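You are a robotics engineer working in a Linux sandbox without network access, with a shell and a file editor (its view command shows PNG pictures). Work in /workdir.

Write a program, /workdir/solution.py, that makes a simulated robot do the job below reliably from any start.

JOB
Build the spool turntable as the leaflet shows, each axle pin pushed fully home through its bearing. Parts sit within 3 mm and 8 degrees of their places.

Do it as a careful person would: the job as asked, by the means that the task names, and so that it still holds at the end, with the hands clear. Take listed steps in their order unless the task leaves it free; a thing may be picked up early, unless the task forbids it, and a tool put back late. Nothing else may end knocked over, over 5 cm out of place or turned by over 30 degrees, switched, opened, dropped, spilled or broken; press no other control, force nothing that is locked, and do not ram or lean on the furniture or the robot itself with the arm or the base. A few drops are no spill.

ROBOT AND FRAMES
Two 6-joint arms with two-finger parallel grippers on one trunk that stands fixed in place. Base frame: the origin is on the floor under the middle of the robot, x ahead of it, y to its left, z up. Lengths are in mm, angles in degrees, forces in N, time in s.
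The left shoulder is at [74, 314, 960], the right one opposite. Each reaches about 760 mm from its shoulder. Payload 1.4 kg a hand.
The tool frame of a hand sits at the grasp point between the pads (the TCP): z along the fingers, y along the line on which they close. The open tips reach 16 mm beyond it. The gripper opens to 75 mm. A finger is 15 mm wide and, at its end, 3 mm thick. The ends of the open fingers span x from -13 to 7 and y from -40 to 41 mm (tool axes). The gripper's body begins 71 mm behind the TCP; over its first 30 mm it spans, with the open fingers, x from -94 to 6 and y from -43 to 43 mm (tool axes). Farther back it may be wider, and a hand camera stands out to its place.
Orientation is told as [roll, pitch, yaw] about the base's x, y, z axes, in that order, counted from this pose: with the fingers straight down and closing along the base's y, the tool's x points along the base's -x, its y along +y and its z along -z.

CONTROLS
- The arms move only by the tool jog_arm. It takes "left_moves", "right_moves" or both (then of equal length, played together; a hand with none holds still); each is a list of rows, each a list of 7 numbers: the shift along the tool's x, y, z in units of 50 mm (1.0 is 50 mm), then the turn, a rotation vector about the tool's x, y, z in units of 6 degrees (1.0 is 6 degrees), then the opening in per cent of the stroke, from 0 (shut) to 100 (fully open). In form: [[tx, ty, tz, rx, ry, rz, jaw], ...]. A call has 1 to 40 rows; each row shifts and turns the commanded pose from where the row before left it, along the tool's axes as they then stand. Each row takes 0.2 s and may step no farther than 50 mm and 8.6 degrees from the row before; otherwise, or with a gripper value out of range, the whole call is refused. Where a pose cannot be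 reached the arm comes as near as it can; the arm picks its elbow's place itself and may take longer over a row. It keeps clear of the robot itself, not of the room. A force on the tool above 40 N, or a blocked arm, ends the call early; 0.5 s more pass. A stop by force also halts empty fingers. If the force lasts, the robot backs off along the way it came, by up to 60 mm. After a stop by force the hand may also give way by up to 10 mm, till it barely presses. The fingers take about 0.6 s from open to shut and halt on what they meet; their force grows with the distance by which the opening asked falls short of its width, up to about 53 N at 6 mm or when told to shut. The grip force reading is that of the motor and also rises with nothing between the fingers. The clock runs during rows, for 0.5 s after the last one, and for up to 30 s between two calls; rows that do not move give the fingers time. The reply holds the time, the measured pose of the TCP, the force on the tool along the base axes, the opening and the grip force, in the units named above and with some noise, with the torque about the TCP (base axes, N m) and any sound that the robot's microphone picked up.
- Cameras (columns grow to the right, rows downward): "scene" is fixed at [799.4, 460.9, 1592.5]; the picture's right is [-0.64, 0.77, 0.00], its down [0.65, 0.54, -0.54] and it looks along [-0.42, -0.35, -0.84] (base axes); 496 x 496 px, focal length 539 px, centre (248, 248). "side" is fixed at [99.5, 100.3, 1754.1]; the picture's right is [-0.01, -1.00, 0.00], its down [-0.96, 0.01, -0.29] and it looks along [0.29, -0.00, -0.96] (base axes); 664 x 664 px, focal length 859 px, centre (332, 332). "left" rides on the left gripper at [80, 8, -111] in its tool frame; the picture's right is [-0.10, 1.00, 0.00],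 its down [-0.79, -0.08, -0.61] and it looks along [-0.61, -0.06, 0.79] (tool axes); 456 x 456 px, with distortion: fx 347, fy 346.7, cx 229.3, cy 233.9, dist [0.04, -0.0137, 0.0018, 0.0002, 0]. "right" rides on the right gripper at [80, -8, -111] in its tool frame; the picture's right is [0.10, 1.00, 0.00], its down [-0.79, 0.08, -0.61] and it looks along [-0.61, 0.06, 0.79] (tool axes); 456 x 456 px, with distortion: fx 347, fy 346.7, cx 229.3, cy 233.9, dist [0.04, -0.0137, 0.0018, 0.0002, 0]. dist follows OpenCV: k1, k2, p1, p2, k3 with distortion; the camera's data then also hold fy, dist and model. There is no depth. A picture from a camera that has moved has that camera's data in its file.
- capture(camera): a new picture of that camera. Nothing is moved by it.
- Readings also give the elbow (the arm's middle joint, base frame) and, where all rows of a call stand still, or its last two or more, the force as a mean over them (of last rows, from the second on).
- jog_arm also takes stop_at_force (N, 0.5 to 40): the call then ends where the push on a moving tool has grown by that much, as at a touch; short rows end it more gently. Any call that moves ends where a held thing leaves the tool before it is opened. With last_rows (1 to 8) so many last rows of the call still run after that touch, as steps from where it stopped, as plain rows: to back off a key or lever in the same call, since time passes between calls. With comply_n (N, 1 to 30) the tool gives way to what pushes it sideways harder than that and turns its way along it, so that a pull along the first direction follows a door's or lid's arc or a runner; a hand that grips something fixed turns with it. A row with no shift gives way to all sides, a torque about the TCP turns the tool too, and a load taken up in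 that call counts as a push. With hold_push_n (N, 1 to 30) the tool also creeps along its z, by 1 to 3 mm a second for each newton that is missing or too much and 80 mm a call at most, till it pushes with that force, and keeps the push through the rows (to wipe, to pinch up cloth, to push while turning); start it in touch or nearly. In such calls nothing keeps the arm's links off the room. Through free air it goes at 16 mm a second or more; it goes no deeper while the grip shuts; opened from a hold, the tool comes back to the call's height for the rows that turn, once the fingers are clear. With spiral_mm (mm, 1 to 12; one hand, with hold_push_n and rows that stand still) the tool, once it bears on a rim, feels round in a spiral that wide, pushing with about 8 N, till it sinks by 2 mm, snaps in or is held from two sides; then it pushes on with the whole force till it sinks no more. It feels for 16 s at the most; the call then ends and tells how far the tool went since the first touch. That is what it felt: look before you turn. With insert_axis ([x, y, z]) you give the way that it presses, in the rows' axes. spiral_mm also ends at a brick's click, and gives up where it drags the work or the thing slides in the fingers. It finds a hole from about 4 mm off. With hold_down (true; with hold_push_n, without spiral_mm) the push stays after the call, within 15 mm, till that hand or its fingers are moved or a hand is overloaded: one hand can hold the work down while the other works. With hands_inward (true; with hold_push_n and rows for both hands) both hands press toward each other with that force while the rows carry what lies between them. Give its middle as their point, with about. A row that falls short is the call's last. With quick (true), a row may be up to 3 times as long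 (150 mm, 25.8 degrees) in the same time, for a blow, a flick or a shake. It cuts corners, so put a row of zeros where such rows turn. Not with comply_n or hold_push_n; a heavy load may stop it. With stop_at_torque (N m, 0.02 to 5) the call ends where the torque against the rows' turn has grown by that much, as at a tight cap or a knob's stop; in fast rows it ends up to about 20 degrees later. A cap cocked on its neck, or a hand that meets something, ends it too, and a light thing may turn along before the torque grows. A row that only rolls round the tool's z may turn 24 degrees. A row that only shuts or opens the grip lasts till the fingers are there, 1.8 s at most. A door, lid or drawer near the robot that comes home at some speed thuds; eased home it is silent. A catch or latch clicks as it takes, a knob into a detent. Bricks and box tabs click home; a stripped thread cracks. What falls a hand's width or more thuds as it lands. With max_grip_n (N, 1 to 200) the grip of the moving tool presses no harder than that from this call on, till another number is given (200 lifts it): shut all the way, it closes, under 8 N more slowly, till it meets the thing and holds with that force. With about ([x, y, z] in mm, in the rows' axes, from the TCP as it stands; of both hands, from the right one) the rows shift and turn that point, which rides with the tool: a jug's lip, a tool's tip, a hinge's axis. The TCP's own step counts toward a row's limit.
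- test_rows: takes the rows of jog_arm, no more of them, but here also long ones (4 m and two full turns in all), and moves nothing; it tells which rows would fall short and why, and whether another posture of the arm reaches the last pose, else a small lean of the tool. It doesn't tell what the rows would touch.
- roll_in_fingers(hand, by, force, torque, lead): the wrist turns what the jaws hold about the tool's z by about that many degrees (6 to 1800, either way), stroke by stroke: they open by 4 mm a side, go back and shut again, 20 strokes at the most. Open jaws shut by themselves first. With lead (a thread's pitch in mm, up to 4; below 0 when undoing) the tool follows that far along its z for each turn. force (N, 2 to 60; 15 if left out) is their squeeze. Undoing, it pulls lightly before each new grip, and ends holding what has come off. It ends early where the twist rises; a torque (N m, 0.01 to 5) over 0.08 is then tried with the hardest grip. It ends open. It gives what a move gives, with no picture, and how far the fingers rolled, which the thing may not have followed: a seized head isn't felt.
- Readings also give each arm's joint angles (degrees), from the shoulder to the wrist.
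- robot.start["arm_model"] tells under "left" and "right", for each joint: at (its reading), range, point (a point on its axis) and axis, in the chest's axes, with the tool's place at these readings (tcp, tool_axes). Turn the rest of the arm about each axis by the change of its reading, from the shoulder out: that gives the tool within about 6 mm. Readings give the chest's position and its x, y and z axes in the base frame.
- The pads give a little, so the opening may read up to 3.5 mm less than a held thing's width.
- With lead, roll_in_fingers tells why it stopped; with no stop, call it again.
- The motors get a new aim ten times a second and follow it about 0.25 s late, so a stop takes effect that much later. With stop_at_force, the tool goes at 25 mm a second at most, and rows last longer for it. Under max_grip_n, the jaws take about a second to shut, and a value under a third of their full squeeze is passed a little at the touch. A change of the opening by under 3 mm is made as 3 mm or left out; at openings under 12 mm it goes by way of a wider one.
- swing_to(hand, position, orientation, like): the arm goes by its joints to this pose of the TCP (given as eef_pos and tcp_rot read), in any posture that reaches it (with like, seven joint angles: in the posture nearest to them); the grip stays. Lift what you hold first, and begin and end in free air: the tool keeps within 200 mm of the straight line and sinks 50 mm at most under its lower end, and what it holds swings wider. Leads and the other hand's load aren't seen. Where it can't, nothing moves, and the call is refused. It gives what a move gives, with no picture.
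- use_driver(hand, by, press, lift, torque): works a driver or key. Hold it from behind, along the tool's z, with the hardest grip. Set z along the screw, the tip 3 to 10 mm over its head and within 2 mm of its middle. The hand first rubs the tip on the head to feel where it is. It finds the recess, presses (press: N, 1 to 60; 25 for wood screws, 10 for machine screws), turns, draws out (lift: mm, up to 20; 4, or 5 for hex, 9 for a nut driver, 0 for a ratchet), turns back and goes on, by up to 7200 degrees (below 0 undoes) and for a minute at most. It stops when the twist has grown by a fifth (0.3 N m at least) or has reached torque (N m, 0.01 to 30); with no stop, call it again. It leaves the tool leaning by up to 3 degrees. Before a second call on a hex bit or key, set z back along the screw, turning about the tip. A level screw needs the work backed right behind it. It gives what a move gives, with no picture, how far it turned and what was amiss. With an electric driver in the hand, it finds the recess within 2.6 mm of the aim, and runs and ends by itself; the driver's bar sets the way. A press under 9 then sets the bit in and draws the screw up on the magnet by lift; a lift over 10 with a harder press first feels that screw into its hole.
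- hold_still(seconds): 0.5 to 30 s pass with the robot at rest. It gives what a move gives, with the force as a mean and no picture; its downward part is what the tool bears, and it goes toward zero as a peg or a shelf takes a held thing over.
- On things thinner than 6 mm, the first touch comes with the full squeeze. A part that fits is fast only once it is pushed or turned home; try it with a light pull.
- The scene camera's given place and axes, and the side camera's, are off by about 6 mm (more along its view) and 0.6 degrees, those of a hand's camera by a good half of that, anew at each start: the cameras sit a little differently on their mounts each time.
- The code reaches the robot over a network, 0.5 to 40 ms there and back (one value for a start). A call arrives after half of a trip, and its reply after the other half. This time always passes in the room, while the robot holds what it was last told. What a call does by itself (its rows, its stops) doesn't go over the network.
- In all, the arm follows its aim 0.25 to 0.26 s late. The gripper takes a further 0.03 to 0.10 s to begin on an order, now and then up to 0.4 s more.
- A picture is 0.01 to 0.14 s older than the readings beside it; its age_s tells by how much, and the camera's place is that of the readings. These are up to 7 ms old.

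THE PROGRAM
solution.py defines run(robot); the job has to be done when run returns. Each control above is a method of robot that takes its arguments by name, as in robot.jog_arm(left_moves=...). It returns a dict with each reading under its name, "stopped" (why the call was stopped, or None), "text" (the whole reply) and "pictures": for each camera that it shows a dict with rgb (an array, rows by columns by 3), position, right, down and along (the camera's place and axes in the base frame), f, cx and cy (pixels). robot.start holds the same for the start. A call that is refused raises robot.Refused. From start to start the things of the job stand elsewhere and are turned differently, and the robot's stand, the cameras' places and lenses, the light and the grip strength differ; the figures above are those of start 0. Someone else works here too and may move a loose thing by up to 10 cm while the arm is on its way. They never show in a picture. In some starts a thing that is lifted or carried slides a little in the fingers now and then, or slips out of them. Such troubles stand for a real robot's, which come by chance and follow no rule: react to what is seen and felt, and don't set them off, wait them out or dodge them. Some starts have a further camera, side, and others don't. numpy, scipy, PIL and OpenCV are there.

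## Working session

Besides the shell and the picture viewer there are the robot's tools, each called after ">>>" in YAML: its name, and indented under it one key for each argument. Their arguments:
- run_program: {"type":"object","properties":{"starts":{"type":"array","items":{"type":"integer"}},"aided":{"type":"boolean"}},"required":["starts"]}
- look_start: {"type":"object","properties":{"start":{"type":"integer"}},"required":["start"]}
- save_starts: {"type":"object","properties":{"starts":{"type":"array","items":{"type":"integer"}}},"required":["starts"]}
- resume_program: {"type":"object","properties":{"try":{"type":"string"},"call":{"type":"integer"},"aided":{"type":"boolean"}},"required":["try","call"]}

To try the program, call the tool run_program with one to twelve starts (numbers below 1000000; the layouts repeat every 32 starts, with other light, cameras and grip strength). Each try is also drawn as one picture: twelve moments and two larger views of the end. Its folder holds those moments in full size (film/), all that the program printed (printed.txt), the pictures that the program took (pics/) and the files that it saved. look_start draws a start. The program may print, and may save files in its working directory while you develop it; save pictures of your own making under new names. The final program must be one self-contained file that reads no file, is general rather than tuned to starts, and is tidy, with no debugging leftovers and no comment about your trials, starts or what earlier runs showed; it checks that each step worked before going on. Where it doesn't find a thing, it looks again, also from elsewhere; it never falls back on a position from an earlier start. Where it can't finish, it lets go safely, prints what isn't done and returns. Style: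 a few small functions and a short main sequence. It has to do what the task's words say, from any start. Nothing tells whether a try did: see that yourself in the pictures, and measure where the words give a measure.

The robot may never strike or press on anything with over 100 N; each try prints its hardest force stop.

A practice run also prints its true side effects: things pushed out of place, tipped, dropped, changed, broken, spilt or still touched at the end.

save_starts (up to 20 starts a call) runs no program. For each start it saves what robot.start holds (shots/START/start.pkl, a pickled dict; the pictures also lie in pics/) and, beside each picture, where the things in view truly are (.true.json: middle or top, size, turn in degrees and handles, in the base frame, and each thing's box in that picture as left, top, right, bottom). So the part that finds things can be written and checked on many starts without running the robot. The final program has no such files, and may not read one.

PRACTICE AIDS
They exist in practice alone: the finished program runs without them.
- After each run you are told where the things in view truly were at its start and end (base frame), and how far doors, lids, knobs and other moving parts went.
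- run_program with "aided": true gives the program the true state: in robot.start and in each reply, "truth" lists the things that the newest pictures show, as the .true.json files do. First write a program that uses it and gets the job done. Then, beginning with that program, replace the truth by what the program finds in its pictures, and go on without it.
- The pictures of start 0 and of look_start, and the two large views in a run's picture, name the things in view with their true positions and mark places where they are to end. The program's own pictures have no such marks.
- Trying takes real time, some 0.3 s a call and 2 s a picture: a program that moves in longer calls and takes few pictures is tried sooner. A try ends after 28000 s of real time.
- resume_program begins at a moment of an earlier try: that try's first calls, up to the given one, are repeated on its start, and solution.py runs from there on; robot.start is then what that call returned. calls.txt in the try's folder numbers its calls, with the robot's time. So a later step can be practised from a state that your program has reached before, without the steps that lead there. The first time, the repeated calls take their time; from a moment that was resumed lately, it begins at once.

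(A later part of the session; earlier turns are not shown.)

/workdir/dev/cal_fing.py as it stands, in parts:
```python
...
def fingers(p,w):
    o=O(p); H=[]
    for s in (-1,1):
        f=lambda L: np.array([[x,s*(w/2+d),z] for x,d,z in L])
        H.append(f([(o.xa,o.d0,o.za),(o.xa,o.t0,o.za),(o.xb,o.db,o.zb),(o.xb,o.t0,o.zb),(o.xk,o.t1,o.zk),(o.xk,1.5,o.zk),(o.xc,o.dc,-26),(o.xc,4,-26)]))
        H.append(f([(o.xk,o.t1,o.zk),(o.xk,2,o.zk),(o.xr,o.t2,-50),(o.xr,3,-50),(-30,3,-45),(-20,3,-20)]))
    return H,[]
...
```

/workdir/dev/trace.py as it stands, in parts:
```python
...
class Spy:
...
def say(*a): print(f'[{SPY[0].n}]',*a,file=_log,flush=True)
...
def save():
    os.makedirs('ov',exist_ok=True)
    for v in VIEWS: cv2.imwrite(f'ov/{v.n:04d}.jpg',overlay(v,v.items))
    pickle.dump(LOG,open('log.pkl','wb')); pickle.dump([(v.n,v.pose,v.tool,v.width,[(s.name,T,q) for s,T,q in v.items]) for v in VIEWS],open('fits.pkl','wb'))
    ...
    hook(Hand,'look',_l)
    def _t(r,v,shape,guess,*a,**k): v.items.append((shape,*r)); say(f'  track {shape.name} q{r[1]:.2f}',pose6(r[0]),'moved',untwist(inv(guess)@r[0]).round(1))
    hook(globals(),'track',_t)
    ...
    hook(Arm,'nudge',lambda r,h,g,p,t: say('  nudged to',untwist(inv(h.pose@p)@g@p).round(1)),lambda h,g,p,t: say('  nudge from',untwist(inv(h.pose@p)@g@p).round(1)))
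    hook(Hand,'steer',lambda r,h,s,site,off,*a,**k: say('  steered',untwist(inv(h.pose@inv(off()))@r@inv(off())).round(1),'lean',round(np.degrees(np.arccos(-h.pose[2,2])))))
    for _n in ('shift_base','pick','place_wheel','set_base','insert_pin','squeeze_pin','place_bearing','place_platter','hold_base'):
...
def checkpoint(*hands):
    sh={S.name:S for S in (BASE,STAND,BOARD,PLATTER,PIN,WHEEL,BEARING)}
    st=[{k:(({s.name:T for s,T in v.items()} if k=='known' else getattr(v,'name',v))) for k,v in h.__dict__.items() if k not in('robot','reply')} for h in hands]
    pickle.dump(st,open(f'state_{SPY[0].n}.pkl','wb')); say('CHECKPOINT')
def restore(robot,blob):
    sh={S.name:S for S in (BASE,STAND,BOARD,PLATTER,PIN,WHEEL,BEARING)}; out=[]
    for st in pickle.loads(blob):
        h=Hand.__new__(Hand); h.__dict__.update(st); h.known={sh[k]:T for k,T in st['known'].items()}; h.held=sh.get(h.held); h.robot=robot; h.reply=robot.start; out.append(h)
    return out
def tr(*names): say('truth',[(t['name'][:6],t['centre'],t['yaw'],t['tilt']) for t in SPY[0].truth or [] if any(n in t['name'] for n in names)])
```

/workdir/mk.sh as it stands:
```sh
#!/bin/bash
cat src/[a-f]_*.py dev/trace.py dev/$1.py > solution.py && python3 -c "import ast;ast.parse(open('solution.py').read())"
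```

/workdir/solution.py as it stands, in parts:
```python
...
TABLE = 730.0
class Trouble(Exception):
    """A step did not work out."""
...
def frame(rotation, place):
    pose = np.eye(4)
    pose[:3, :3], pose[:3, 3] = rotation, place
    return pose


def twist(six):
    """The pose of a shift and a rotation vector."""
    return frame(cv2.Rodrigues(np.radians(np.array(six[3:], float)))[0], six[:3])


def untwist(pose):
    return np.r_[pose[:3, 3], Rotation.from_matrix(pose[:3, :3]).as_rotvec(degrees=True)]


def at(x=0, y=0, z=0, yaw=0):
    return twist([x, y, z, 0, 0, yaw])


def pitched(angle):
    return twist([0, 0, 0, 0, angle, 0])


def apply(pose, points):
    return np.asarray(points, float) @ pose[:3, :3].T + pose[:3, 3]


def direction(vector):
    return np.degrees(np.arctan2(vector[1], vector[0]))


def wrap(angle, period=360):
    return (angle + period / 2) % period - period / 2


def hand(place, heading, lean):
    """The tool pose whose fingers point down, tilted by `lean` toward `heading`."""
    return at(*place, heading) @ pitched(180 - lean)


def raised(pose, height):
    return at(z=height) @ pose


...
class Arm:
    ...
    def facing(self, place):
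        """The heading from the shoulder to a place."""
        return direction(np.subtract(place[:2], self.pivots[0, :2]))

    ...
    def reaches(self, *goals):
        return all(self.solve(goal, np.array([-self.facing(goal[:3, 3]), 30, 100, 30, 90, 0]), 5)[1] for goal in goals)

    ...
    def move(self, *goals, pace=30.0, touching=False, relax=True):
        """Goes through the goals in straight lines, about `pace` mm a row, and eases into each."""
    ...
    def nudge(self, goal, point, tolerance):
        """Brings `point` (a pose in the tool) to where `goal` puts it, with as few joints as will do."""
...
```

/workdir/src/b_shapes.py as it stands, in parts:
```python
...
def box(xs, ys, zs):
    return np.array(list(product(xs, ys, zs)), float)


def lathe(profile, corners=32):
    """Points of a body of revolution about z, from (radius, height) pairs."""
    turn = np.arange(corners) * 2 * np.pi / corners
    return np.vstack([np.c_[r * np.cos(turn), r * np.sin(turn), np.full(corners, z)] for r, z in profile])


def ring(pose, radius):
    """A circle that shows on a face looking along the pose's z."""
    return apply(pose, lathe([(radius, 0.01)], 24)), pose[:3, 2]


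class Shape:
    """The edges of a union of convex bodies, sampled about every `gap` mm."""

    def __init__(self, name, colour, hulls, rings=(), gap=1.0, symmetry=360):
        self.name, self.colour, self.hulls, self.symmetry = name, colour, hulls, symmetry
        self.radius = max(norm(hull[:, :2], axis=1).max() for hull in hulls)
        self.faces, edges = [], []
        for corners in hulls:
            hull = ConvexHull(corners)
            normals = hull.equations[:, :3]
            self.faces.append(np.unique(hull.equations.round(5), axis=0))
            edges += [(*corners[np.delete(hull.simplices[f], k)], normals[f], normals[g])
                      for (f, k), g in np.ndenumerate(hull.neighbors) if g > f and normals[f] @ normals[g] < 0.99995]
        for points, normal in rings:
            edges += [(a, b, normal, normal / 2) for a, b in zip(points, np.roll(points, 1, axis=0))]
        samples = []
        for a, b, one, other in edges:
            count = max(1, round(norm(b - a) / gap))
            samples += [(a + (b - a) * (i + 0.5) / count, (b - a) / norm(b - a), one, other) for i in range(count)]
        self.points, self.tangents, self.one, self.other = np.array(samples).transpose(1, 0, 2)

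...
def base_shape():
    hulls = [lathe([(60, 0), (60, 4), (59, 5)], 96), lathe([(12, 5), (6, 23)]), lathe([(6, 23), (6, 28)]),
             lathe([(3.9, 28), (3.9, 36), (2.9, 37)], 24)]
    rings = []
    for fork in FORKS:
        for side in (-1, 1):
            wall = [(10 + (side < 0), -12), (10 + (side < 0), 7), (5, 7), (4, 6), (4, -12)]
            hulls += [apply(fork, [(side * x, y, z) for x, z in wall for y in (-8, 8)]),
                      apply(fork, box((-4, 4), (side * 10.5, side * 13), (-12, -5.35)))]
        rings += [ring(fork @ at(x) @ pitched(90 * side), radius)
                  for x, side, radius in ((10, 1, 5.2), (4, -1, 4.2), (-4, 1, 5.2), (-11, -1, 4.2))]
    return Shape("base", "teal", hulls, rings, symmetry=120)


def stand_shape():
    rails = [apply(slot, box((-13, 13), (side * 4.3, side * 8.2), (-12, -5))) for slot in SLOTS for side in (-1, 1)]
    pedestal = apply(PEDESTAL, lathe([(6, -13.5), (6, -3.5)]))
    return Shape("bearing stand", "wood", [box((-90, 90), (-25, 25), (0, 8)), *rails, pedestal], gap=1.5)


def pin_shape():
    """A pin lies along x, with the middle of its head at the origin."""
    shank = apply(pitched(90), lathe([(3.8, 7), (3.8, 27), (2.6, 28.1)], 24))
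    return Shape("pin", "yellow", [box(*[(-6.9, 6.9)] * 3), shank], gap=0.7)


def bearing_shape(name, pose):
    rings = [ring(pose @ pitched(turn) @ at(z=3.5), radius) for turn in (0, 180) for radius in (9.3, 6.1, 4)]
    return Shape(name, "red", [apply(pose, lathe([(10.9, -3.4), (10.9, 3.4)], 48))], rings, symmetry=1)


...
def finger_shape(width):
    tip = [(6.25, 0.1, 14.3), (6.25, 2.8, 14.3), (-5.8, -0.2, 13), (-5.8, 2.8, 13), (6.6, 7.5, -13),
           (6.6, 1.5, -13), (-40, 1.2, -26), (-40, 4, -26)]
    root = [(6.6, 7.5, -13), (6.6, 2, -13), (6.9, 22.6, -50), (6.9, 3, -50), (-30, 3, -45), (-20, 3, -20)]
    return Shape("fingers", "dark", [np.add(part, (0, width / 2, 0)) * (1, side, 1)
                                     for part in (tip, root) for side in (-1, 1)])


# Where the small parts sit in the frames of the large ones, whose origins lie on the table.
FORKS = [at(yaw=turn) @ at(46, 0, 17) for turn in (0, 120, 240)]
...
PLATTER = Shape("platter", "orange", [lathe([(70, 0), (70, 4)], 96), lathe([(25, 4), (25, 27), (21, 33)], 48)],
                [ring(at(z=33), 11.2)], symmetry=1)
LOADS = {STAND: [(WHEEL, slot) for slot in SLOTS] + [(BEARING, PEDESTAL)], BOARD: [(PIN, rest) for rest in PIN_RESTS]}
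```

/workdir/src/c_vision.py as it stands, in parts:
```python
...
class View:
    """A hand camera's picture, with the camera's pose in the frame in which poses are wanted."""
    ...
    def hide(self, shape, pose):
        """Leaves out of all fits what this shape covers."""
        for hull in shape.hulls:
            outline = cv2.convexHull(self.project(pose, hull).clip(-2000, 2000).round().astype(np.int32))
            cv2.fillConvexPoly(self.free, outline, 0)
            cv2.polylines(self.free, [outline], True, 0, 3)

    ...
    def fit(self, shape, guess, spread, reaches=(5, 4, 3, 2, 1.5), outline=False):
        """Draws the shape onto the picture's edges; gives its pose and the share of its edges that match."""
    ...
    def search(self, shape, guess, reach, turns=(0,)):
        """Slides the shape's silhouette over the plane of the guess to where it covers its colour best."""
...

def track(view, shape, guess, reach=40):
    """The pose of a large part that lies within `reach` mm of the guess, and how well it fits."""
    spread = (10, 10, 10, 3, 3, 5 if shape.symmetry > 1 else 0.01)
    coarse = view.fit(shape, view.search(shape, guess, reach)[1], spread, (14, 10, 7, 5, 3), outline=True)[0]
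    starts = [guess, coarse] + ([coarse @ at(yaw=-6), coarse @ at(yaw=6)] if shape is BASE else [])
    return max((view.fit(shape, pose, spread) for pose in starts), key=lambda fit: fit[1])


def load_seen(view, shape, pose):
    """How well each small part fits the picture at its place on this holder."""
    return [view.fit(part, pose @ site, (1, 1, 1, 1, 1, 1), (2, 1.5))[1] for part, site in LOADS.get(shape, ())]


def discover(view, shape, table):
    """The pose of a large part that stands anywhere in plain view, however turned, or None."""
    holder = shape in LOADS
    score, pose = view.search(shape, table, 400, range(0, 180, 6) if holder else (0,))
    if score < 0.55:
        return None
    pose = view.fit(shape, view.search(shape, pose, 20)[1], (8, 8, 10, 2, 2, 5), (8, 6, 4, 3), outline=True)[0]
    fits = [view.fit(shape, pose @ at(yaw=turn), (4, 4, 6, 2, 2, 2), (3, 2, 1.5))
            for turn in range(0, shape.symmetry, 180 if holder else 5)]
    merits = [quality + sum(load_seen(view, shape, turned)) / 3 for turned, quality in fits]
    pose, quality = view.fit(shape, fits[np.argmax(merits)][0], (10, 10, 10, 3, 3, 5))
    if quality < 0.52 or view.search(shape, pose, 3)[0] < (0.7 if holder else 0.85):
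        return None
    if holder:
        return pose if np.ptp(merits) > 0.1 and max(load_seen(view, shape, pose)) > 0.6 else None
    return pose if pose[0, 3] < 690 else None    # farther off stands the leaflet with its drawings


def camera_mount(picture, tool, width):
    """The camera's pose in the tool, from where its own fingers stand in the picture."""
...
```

```bash
cd /workdir
python3 - <<'E'
import re
p='src/b_shapes.py'; s=open(p).read()
s=s.replace('''    """The edges of a union of convex bodies, sampled about every `gap` mm."""

    def __init__(self, name, colour, hulls, rings=(), gap=1.0, symmetry=360):
        self.name, self.colour, self.hulls, self.symmetry = name, colour, hulls, symmetry
        self.radius = max(norm(hull[:, :2], axis=1).max() for hull in hulls)
        self.faces, edges = [], []
        for corners in hulls:
            hull = ConvexHull(corners)
            normals = hull.equations[:, :3]
            self.faces.append(np.unique(hull.equations.round(5), axis=0))
''','''    """The edges of a union of convex bodies, sampled about every `gap` mm; `screens` only hide them."""

    def __init__(self, name, colour, hulls, rings=(), gap=1.0, symmetry=360, screens=()):
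        self.name, self.colour, self.hulls, self.rings, self.symmetry = name, colour, hulls, rings, symmetry
        self.radius = max(norm(hull[:, :2], axis=1).max() for hull in hulls)
        self.faces = [np.unique(ConvexHull(corners).equations.round(5), axis=0) for corners in (*hulls, *screens)]
        edges = []
        for corners in hulls:
            hull = ConvexHull(corners)
            normals = hull.equations[:, :3]
''')
s=s.replace('''        for points, normal in rings:
            edges += [(a, b, normal, normal / 2) for a, b in zip(points, np.roll(points, 1, axis=0))]
''','''        for pose, radius in rings:
            points = apply(pose, lathe([(radius, 0.01)], 24))
            edges += [(a, b, pose[:3, 2], pose[:3, 2] / 2) for a, b in zip(points, np.roll(points, 1, axis=0))]
''')
s=s.replace('''def ring(pose, radius):
    """A circle that shows on a face looking along the pose's z."""
    return apply(pose, lathe([(radius, 0.01)], 24)), pose[:3, 2]


''','')
s=s.replace('''    """The edges of a union of convex bodies, sampled about every `gap` mm; `screens` only hide them."""
''','''    """The edges of convex bodies and of rings (pose, radius) on their faces; `screens` are bodies that hide them."""
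''')
s=s.replace("[ring(fork @ at(x) @ pitched(90 * side), radius)","[(fork @ at(x) @ pitched(90 * side), radius)")
s=s.replace("[ring(pose @ pitched(turn) @ at(z=3.5), radius)","[(pose @ pitched(turn) @ at(z=3.5), radius)")
s=s.replace("[ring(at(z=33), 11.2)]","[(at(z=33), 11.2)]")
s=s[:s.index("# Where the small parts sit")]+'''class Seat:
    """A place for a small part on a large one, and whether the part is there."""

    def __init__(self, holder, part, pose):
        self.holder, self.part, self.pose, self.filled = holder, part, pose, holder is not BASE
        screens = [apply(inv(pose), hull) for hull in holder.hulls]
        self.shape = Shape(part.name, part.colour, part.hulls, part.rings, 0.7, screens=screens)


@lru_cache
def assembly(holder, seats):
    """A large part together with the small parts in these seats."""
    hulls = [apply(seat.pose, hull) for seat in seats for hull in seat.part.hulls]
    rings = [(seat.pose @ pose, radius) for seat in seats for pose, radius in seat.part.rings]
    return Shape(holder.name, holder.colour, [*holder.hulls, *hulls], [*holder.rings, *rings])


def loaded(holder):
    return assembly(holder, tuple(seat for seat in SEATS if seat.holder is holder and seat.filled))


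# The origins of the large parts lie on the table. A fork's x points outward.
FORKS = [at(yaw=turn) @ at(46, 0, 17) for turn in (0, 120, 240)]
SLOTS = [at(x, 0, 20, 90) for x in (24, -22, -68)]
PEDESTAL = at(68, 0, 21.5)

BASE, STAND, PIN = base_shape(), stand_shape(), pin_shape()
WHEEL = bearing_shape("upright bearing", twist([0, 0, 0, 90, 0, 0]))
BEARING = bearing_shape("flat bearing", at())
BOARD = Shape("pin board", "wood", [box((-70, 70), (-28, 28), (0, 8)), box((-70, 70), (8.3, 16.2), (8, 11))], gap=1.5)
PLATTER = Shape("platter", "orange", [lathe([(70, 0), (70, 4)], 96), lathe([(25, 4), (25, 27), (21, 33)], 48)],
                [(at(z=33), 11.2)], symmetry=1)

STOCK = [*(Seat(STAND, WHEEL, slot) for slot in SLOTS), Seat(STAND, BEARING, PEDESTAL),
         *(Seat(BOARD, PIN, at(x, -10, 15, 90)) for x in (46, -46, 0))]
WHEEL_SEATS = [Seat(BASE, WHEEL, fork @ at(yaw=90)) for fork in FORKS]
PIN_SEATS = [Seat(BASE, PIN, fork @ at(17, 0, 0, 180)) for fork in FORKS]
POST = Seat(BASE, BEARING, at(z=31.5))
SEATS = [*STOCK, *WHEEL_SEATS, *PIN_SEATS, POST]
'''
open(p,'w').write(s)

p='src/c_vision.py'; s=open(p).read()
a=s.index("def track("); b=s.index("def discover(")
s=s[:a]+'''def track(view, shape, guess, reach=40):
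    """The pose of a large part that lies within `reach` mm of the guess, and how well it fits."""
    turn = 5 if shape.symmetry > 1 else 0.01
    coarse = view.search(shape, guess, reach)[1]
    coarse = view.fit(shape, coarse, (10, 10, 2, 0.5, 0.5, turn), (14, 10, 7, 5, 3), outline=True)[0]
    others = [at(yaw=-6), at(yaw=6)] if shape is BASE else [at(3), at(-3), at(0, 4), at(0, -4)]
    return max((view.fit(loaded(shape), pose, (10, 10, 5, 1.5, 1.5, turn), (7, 5, 4, 3, 2, 1.5))
                for pose in [guess, coarse] + [coarse @ other for other in others]), key=lambda fit: fit[1])


def load_seen(view, shape, pose):
    """How well each small part fits the picture at its place on this holder."""
    return [view.fit(seat.shape, pose @ seat.pose, (1, 1, 1, 1, 1, 1), (2, 1.5))[1]
            for seat in STOCK if seat.holder is shape]


'''+s[b:]
s=s.replace("holder = shape in LOADS","holder = shape in (STAND, BOARD)")
open(p,'w').write(s)
E
cat > src/e_hands.py <<'E'
# ---------------------------------------------------------------- seeing hands

TIP = np.array([4, 0, 14.5])    # the end of the fingers, in the tool's axes
LIFT = 60                       # how far over its work a hand travels
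LEANS = (15, 20, 25, 30, 35, 40, 44)
PARKS = {"left": ((270, 380, 960), 0, 5), "right": ((270, -380, 960), 0, 5)}
VANTAGES = {"left": [((320, 220, 1000), 0, 10), ((350, 40, 1000), -20, 12), ((440, 180, 980), 0, 15),
                     ((250, 200, 1000), -10, 0), ((400, 330, 990), 0, 10), ((430, -40, 990), -20, 25)],
            "right": [((340, -220, 1000), 0, 10), ((390, -60, 990), 15, 15), ((270, -150, 1000), 10, 0),
                      ((420, -300, 990), 0, 12), ((300, -40, 1000), 25, 5)]}


def pinch(ahead, up, lean, heading=0):
    """The tool pose that has the ends of the fingers so far ahead of the origin and above it."""
    return at(yaw=heading) @ hand((ahead, 0, up), 0, lean) @ at(*-TIP)


class Hand(Arm):
    """An arm with its camera. Its readings are off by some degrees, so it keeps its own map of the parts."""

    def __init__(self, robot, side):
        super().__init__(robot, side)
        self.mount, self.known, self.held, self.in_hand, self.taken = None, {}, None, None, None

    def look(self):
        picture = self.robot.capture(camera=self.side)["pictures"][self.side]
        if self.mount is None:
            self.mount = camera_mount(picture, self.pose, self.width)
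        view = View(picture, self.pose @ self.mount)
        view.free[365:] = 0
        view.hide(finger_shape(round(self.width)), self.pose)
        if self.held:
            self.check_held(view)
        return view

    def check_held(self, view):
        """Follows the held part as it sits, or slides, between the fingers."""
        pose, quality = view.fit(self.held, self.pose @ self.taken, (1, 0.01, 1, 0.01, 3, 0.01))
        self.in_hand = inv(self.pose) @ pose
        view.hide(self.held, pose)

    def locate(self, shape):
        """Takes a picture and finds in it a large part that is about where it was last seen."""
        view = self.look()
        pose, quality = track(view, shape, self.known[shape])
        if quality < 0.35:
            del self.known[shape]
            raise Trouble(f"the {shape.name} is not where it was")
        self.known[shape] = pose
        return view

    def survey(self, *shapes):
        """Looks over the table, from one place after another, till these large parts are known."""
        for vantage in VANTAGES[self.side] * 2:
            missing = [shape for shape in shapes if shape not in self.known]
            if not missing:
                return
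            self.travel(hand(*vantage))
            view = self.look()
            middle = view.pose[:3, :3] @ (0, -0.3, 1)
            table = at(*view.pose[:3, 3] + middle * (TABLE - view.pose[2, 3]) / middle[2])
            found = {shape: discover(view, shape, table) for shape in missing}
            self.known.update({shape: pose for shape, pose in found.items() if pose is not None})
        raise Trouble(f"the {missing[0].name} is not to be seen")

    def rise(self):
        if self.pose[2, 3] < TABLE + 85:
            self.move(raised(self.pose, LIFT), pace=15)

    def travel(self, goal):
        self.rise()
        self.move(goal, pace=25 if self.held else 40)

    def park(self):
        self.travel(hand(*PARKS[self.side]))

    def choose(self, site, options):
        """The first of these tool poses (in the site's frame) that the arm reaches, also from above."""
        for option in options:
            if self.reaches(site @ option, raised(site @ option, LIFT)):
                return option
        raise Trouble(f"the {self.side} hand cannot reach {site[:3, 3].round()}")

    def come_over(self, shape, tool):
        """Travels to above a tool pose that is given in a large part's frame, and looks at the part from there."""
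        for _ in range(3):
            goal = self.known[shape] @ tool
            self.travel(raised(goal, LIFT))
            view = self.locate(shape)
            if norm((self.known[shape] @ tool - goal)[:3, 3]) < 30:
                return view
        raise Trouble(f"the {shape.name} does not stay in its place")

    def steer(self, shape, site, point, tolerance, above=8):
        """Moves till the picture shows `point()`, a pose in the tool, at a site of a large part."""
        self.move(raised(self.known[shape] @ site @ inv(point()), above), pace=12)
        self.locate(shape)
        first = self.known[shape]
        for patience in (1, 1, 1, 1, 1.3, 1.6, 2):
            goal = self.known[shape] @ site @ inv(point())
            error = untwist(inv(self.pose @ point()) @ goal @ point())
            if (abs(error) < patience * np.array(tolerance)).all():
                return goal
            if norm(error[:3]) > 25 or norm((self.known[shape] - first)[:3, 3]) > 8:
                break
            if norm(error[:3]) > 4:
                self.move(goal, pace=4)
            self.nudge(goal, point(), 0.75 * np.array(tolerance))
            self.locate(shape)
        raise Trouble(f"the {self.side} hand did not get into line with the {shape.name}")

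    def clamp(self, size, force=200):
        """Shuts the fingers on something of this size."""
        if not size[0] < self.grip(0, force) < size[1]:
            self.grip(min(75, size[1] + 15))
            raise Trouble(f"the {self.side} hand missed its grip")

    def hold(self, part, pose):
        """Notes that the part, seen at this pose, now sits squarely between the fingers."""
        x, _, z = (inv(self.pose) @ pose)[:3, 3]
        up, ahead = self.pose[:3, :3].T @ pose[:3, 2], self.pose[:3, :3].T @ pose[:3, 0]
        square = at(x, 0, z) @ pitched(np.degrees(np.arctan2(up[0], up[2])))
        self.held, self.taken = part, square @ at(yaw=180 * (ahead @ square[:3, 0] < 0))
        self.in_hand = self.taken

    def let_go(self, opening):
        self.grip(opening)
        self.held = None


E
cat > src/f_steps.py <<'E'
# ---------------------------------------------------------------- steps

def work_spot(left, right):
    """A place for the base, near its own, that is free of the other parts and suits both arms."""
    base = left.known[BASE][:3, 3]
    others = np.vstack([apply(arm.known[shape], shape.points)
                        for arm, shape in ((left, STAND), (left, BOARD), (right, PLATTER))])
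    front = min(others[:, 0].min(), base[0] - BASE.radius) + BASE.radius

    def cost(spot):
        room = norm(others[:, :2] - spot[:2], axis=1).min()
        far_left, far_right = (norm(spot[:2] - arm.pivots[0, :2]) for arm in (left, right))
        return (0.2 * norm(spot - base) + 10 * max(0, 105 - room) + 5 * max(0, front - spot[0])
                + max(0, far_left - 470) + max(0, far_right - 520) + max(0, 400 - far_left))

    return min((base + (x, y, 0) for x, y in product(range(-160, 161, 10), repeat=2)), key=cost)


def shift_plans(arm, shift, turn):
    """Grips on the base's cone with which this arm can shift and turn it."""
    base = arm.known[BASE]
    goal = at(*shift) @ base @ at(yaw=turn)
    middle = arm.facing(base[:3, 3]) - direction(base[:3, 0]) - turn / 2
    grips = (pinch(-4, 23, lean, middle + aside) for lean in LEANS[:5] for aside in (0, -15, 15))
    return (grip for grip in grips if arm.reaches(goal @ grip, raised(goal @ grip, LIFT), base @ grip))


def shift_base(arm, shift, turn):
    """Lifts the base a little by its cone, and sets it down shifted and turned."""
    grip = arm.choose(arm.known[BASE], shift_plans(arm, shift, turn))
    arm.grip(34)
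    arm.come_over(BASE, grip)
    arm.steer(BASE, at(), lambda: inv(grip), (2, 2, 2, 2, 2, 5))
    arm.clamp((4, 20), 25)
    start, in_hand = arm.known[BASE], inv(arm.pose) @ arm.known[BASE]
    way = [at(*np.multiply(shift, share)) @ start @ at(0, 0, height, turn * share) @ inv(in_hand)
           for share, height in ((0, 14), (0.33, 14), (0.67, 14), (1, 14), (1, 1))]
    arm.move(*way, pace=14)
    arm.grip(34)
    arm.known[BASE] = arm.pose @ in_hand
    arm.rise()
    arm.locate(BASE)


def fork_turn(left, fork, spot):
    """The turn of the base that makes this fork face the left shoulder."""
    return wrap(left.facing(spot) + 180 - direction((left.known[BASE] @ fork)[:3, 0]))


def set_base(left, right):
    spot = work_spot(left, right)
    shift, turn = spot - left.known[BASE][:3, 3], wrap(fork_turn(left, FORKS[0], spot), 120)
    if norm(shift) < 15 and abs(turn) < 12:
        return
    if next(shift_plans(left, shift, turn), None) is not None:
        shift_base(left, shift, turn)
    else:
        left.park()
        right.survey(BASE)
        shift_base(right, shift, turn)
        right.park()
        left.known[BASE] = at(*shift) @ left.known[BASE] @ at(yaw=turn)


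def pick(arm, seat, grips, size):
    """Takes a small part from its seat; `size` is its width between the fingers."""
    grip = arm.choose(arm.known[seat.holder] @ seat.pose, grips)
    arm.grip(size + 18)
    arm.come_over(seat.holder, seat.pose @ grip)
    arm.steer(seat.holder, seat.pose, lambda: inv(grip), (1.5, 1.5, 1.5, 1.5, 2.5, 2))
    arm.clamp((size - 4, size + 1.5))
    arm.hold(seat.part, arm.known[seat.holder] @ seat.pose)
    seat.filled = False
    arm.rise()


def seated(view, base, seat):
    pose, quality = view.fit(seat.shape, base @ seat.pose, (1.5, 1.5, 1.5, 2, 2, 2), (4, 3, 2, 1.5))
    view.items.append((seat.shape, pose, quality))
    say('  seated', seat.part.name, round(quality, 2), untwist(inv(base @ seat.pose) @ pose).round(1))


def place_wheel(left, seat):
    """Lowers the held bearing into the fork till the fingers are just over its walls, and lets it go."""
    centred = lambda: at(*-left.in_hand[:3, 3])
    poses = [hand((0, 0, 0), heading, lean) @ centred() for lean in LEANS for heading in (0, 180)]
    axes = frame(left.choose(left.known[BASE] @ seat.pose, poses)[:3, :3], 0)
    point = lambda: inv(axes @ centred())
    left.come_over(BASE, seat.pose @ at(z=22) @ inv(point()))
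    goal = left.steer(BASE, seat.pose @ at(z=22), point, (1.5, 0.6, 2.5, 1.5, 3, 1.5), above=6)
    depth = 22 - 9.5 + apply(inv(point()), TIP)[2]
    left.move(at(*left.known[BASE][:3, 2] * -depth) @ goal, pace=2.5, touching=True)
    left.locate(BASE)
    say('  wheel at', untwist(inv(left.known[BASE] @ seat.pose) @ left.pose @ point()).round(1), 'wanted', 22 - depth)
    left.let_go(22)
    left.rise()
    seat.filled = True
    seated(left.locate(BASE), left.known[BASE], seat)


def hold_base(right, left, fork, mode=0):
    """Presses the base onto the table with shut fingers, across from this fork."""
    right.known[BASE] = left.known[BASE]
    site = fork @ at(-46 - 42, 0, 0)
    grips = [twist([0, 0, 0, 0, -20, 0]) @ pinch(0, 0, lean, heading) for lean in LEANS for heading in (-90, -105, -75)]
    grip = right.choose(right.known[BASE] @ site, grips)
    right.grip(0, 10)
    right.come_over(BASE, site @ at(z=10) @ grip)
    goal = right.steer(BASE, site @ at(z=-2), lambda: inv(grip), (3, 3, 3, 5, 5, 8))
    right.move(raised(goal, -8 - mode), pace=3, touching=True, relax=False)
    say('pressed', (right.pose - goal)[:3, 3], right.reply['right_wrist_force'])


def insert_pin(left, seat, depth):
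    point = lambda: left.in_hand
    left.come_over(BASE, seat.pose @ at(-30) @ inv(point()))
    left.move(left.known[BASE] @ seat.pose @ at(-30, 0, 8) @ inv(point()), pace=12)
    left.locate(BASE)
    goal = left.steer(BASE, seat.pose @ at(-24), point, (1.5, 0.7, 0.7, 3, 1.5, 1.5), above=0)
    for d in depth:
        target = goal @ left.in_hand @ at(3 + d) @ inv(point())
        left.move(target, pace=2.5, touching=True)
        say('push', d, 'short', untwist(inv(left.pose @ left.in_hand) @ target @ left.in_hand), left.reply['left_wrist_force'])
        left.locate(BASE)
        say('  pin from home', untwist(inv(left.known[BASE] @ seat.pose) @ left.pose @ left.in_hand))
    left.let_go(26)
    left.rise()


def pin_gap(left, seat):
    view = left.locate(BASE)
    home = left.known[BASE] @ seat.pose
    fits = [view.fit(seat.shape, home @ at(-gap), (2, 0.5, 0.5, 10, 1, 1), (3, 2, 1.5)) for gap in range(0, 20, 2)]
    pose, quality = max(fits, key=lambda fit: fit[1])
    view.items.append((seat.shape, pose, quality))
    say('pin', round(quality, 2), untwist(inv(home) @ pose))
    return -(inv(home) @ pose)[0, 3]


def squeeze_pin(left, seat):
    gap = pin_gap(left, seat)
    site = seat.pose @ at(10.5 - gap / 2)
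    grip = left.choose(left.known[BASE] @ site, [pinch(-4, -2, lean, heading) for lean in LEANS for heading in (90, -90)])
    left.grip(min(75, 35 + gap + 14))
    left.come_over(BASE, site @ grip)
    left.steer(BASE, site, lambda: inv(grip), (2, 1.2, 1.2, 2, 2, 2))
    left.grip(0)
    left.grip(0)
    pin_gap(left, seat)
    left.grip(50)
    seat.filled = True
    pin_gap(left, seat)
    left.rise()
    pin_gap(left, seat)


E
cat > dev/m1.py <<'E'
def run(robot):
    robot=Spy(robot)
    try:
        left,right=Hand(robot,'left'),Hand(robot,'right')
        left.park(); right.survey(PLATTER); right.park(); left.survey(BASE,STAND,BOARD)
        set_base(left,right)
        order=sorted(range(3),key=lambda k:abs(fork_turn(left,FORKS[k],left.known[BASE][:3,3])))
        for i,k in enumerate(order):
            pick(left,STOCK[i],[pinch(-4,2,lean,heading) for lean in LEANS for heading in (0,180)],7)
            place_wheel(left,WHEEL_SEATS[k])
        for i,k in enumerate(order):
            left.grip(30); checkpoint(left,right)
            if i: shift_base(left,(0,0,0),fork_turn(left,FORKS[k],left.known[BASE][:3,3]))
            pick(left,STOCK[4+i],[pinch(-2,-0.5,lean) for lean in (30,35,39)],14)
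            hold_base(right,left,FORKS[k],[8,8,14][i])
            insert_pin(left,PIN_SEATS[k],[(8,15),(15,),(15,21,28)][i])
            p=right.pose; right.rise(); say('right rose',(right.pose-p)[:3,3],right.bias); right.grip(75); right.park()
            squeeze_pin(left,PIN_SEATS[k])
            tr('pin','teal')
        left.grip(30); checkpoint(left,right)
    finally: save()
E
python3 - <<'E'
p='/workdir/dev/trace.py'; s=open(p).read()
s=s.replace("lambda r,h,s,site,off,*a,**k: say('  steered',untwist(inv(h.pose@inv(off()))@r@inv(off())).round(1)","lambda r,h,s,site,pt,*a,**k: say('  steered',untwist(inv(h.pose@pt())@r@pt()).round(1)")
s=s.replace("v.items.append((shape,*r)); say(f'  track","v.items.append((loaded(shape),*r)); say(f'  track")
s=s.replace("    pickle.dump(st,open(f'state_{SPY[0].n}.pkl','wb'))","    pickle.dump((st,[s.filled for s in SEATS]),open(f'state_{SPY[0].n}.pkl','wb'))")
s=s.replace("    for st in pickle.loads(blob):","    sts,fl=pickle.loads(blob)\n    for s,f in zip(SEATS,fl): s.filled=f\n    for st in sts:")
open(p,'w').write(s)
E
./mk.sh m1 && python3 -c "
import time;t=time.time();exec(open('/workdir/solution.py').read());print(time.time()-t)"; rm -f trace.txt
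```

```text
0.639446496963501
```

>>> run_program:
  starts: [0,4]
  aided: true

```text
start 0: the program crashed; ended at 188 s after 95 calls; force stops 0; side effects: tt pin2 is still touched; picture: runs/014_start0/film.png
truly, at the start (base frame, mm): teal turntable base middle [433.0, 41.0, 748.0], turned 139.0 degrees; skate bearing middle [495.0, 321.0, 750.0], turned -142.0 degrees; yellow axle pin middle [364.0, 288.0, 745.0], turned -74.0 degrees; skate bearing middle [498.0, 275.0, 750.0], turned -143.0 degrees; yellow axle pin middle [377.0, 243.0, 745.0], turned -74.0 degrees; skate bearing middle [501.0, 229.0, 750.0], turned -143.0 degrees; yellow axle pin middle [389.0, 199.0, 745.0], turned -74.0 degrees; skate bearing middle [503.0, 186.0, 751.0], turned -87.0 degrees; orange spool platter middle [535.0, -220.0, 746.0], turned 80.0 degrees; pin board middle [376.0, 243.0, 736.0], turned -74.0 degrees; red scrap tray middle [510.0, 570.0, 741.0], turned -90.0 degrees; knurled collar middle [400.0, 750.0, 736.0], turned -90.0 degrees; blue silicone sock middle [470.0, 700.0, 744.0], turned -90.0 degrees; bearing stand middle [499.0, 253.0, 741.0], turned -87.0 degrees
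truly, at the end (base frame, mm): teal turntable base middle [432.0, 41.0, 748.0], turned 175.0 degrees; skate bearing middle [428.0, -5.0, 747.0], turned 175.0 degrees; yellow axle pin middle [364.0, 288.0, 745.0], turned -74.0 degrees; skate bearing middle [473.0, 61.0, 747.0], turned 115.0 degrees; yellow axle pin middle [377.0, 243.0, 745.0], turned -74.0 degrees; skate bearing middle [394.0, 67.0, 747.0], turned 51.0 degrees; yellow axle pin middle [392.0, 198.0, 808.0], turned -74.0 degrees; skate bearing middle [503.0, 186.0, 751.0], turned -87.0 degrees; orange spool platter middle [535.0, -220.0, 746.0], turned 80.0 degrees; pin board middle [376.0, 243.0, 736.0], turned -74.0 degrees; bearing stand middle [499.0, 253.0, 741.0], turned -87.0 degrees; winder leaflet middle [731.0, -190.0, 863.0], turned 90.0 degrees; turntable leaflet middle [729.0, 235.0, 863.0], turned -90.0 degrees; red scrap tray middle [510.0, 570.0, 741.0], turned -90.0 degrees
Traceback (most recent call last):
  File "solution.py", line 867, in run
    hold_base(right,left,FORKS[k],[8,8,14][i])
    ~~~~~~~~~^^^^^^^^^^^^^^^^^^^^^^^^^^^^^^^^^
  File "solution.py", line 812, in g
    try: r=f(*a,**k)
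           ~^^^^^^^^
  File "solution.py", line 728, in hold_base
    right.come_over(BASE, site @ at(z=10) @ grip)
    ~~~~~~~~~~~~~~~^^^^^^^^^^^^^^^^^^^^^^^^^^^^^^
  File "solution.py", line 578, in come_over
    self.travel(raised(goal, LIFT))
    ~~~~~~~~~~~^^^^^^^^^^^^^^^^^^^^
  File "solution.py", line 562, in travel
    self.move(goal, pace=25 if self.held else 40)
    ~~~~~~~~~^^^^^^^^^^^^^^^^^^^^^^^^^^^^^^^^^^^^
  File "solution.py", line 463, in move
    raise Trouble(f"the {self.side} hand cannot reach {goal[:3, 3].round()}")
<run_path>.Trouble: the right hand cannot reach [490.  44. 845.]

start 4: the program crashed; ended at 164 s after 81 calls; force stops 0; side effects: none; picture: runs/014_start4/film.png
truly, at the start (base frame, mm): teal turntable base middle [488.0, -52.0, 748.0], turned 88.0 degrees; skate bearing middle [613.0, 248.0, 750.0], turned -149.0 degrees; yellow axle pin middle [521.0, 260.0, 745.0], turned -110.0 degrees; skate bearing middle [610.0, 202.0, 750.0], turned -150.0 degrees; yellow axle pin middle [505.0, 217.0, 745.0], turned -110.0 degrees; skate bearing middle [607.0, 156.0, 750.0], turned -150.0 degrees; yellow axle pin middle [489.0, 173.0, 745.0], turned -110.0 degrees; skate bearing middle [605.0, 112.0, 751.0], turned -93.0 degrees; orange spool platter middle [495.0, -223.0, 746.0], turned 99.0 degrees; knurled collar middle [450.0, 700.0, 736.0], turned -90.0 degrees; blue silicone sock middle [520.0, 650.0, 744.0], turned -90.0 degrees; red scrap tray middle [560.0, 520.0, 741.0], turned -90.0 degrees; orange cooling duct middle [610.0, 660.0, 748.0], turned -90.0 degrees; pin board middle [505.0, 217.0, 736.0], turned -110.0 degrees
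truly, at the end (base frame, mm): teal turntable base middle [485.0, 8.0, 748.0], turned 55.0 degrees; skate bearing middle [612.0, 248.0, 750.0], turned 8.0 degrees; yellow axle pin middle [521.0, 260.0, 745.0], turned -110.0 degrees; skate bearing middle [481.0, -37.0, 747.0], turned 176.0 degrees; yellow axle pin middle [505.0, 217.0, 745.0], turned -110.0 degrees; skate bearing middle [447.0, 35.0, 746.0], turned 55.0 degrees; yellow axle pin middle [489.0, 173.0, 745.0], turned -110.0 degrees; skate bearing middle [604.0, 112.0, 751.0], turned -93.0 degrees; orange spool platter middle [495.0, -223.0, 746.0], turned 99.0 degrees; bearing stand middle [608.0, 180.0, 741.0], turned -93.0 degrees; pin board middle [505.0, 217.0, 736.0], turned -110.0 degrees; turntable leaflet middle [779.0, 185.0, 863.0], turned -90.0 degrees; red scrap tray middle [560.0, 520.0, 741.0], turned -90.0 degrees; walnut top plate middle [945.0, 220.0, 745.0], turned 90.0 degrees; plate rest middle [945.0, 220.0, 736.0], turned 90.0 degrees; blue silicone sock middle [520.0, 650.0, 744.0], turned -90.0 degrees
Traceback (most recent call last):
  File "solution.py", line 861, in run
    pick(left,STOCK[i],[pinch(-4,2,lean,heading) for lean in LEANS for heading in (0,180)],7)
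    ~~~~^^^^^^^^^^^^^^^^^^^^^^^^^^^^^^^^^^^^^^^^^^^^^^^^^^^^^^^^^^^^^^^^^^^^^^^^^^^^^^^^^^^^^
  File "solution.py", line 812, in g
    try: r=f(*a,**k)
           ~^^^^^^^^
  File "solution.py", line 689, in pick
    arm.come_over(seat.holder, seat.pose @ grip)
    ~~~~~~~~~~~~~^^^^^^^^^^^^^^^^^^^^^^^^^^^^^^^
  File "solution.py", line 579, in come_over
    view = self.locate(shape)
  File "solution.py", line 538, in locate
    raise Trouble(f"the {shape.name} is not where it was")
<run_path>.Trouble: the bearing stand is not where it was
```

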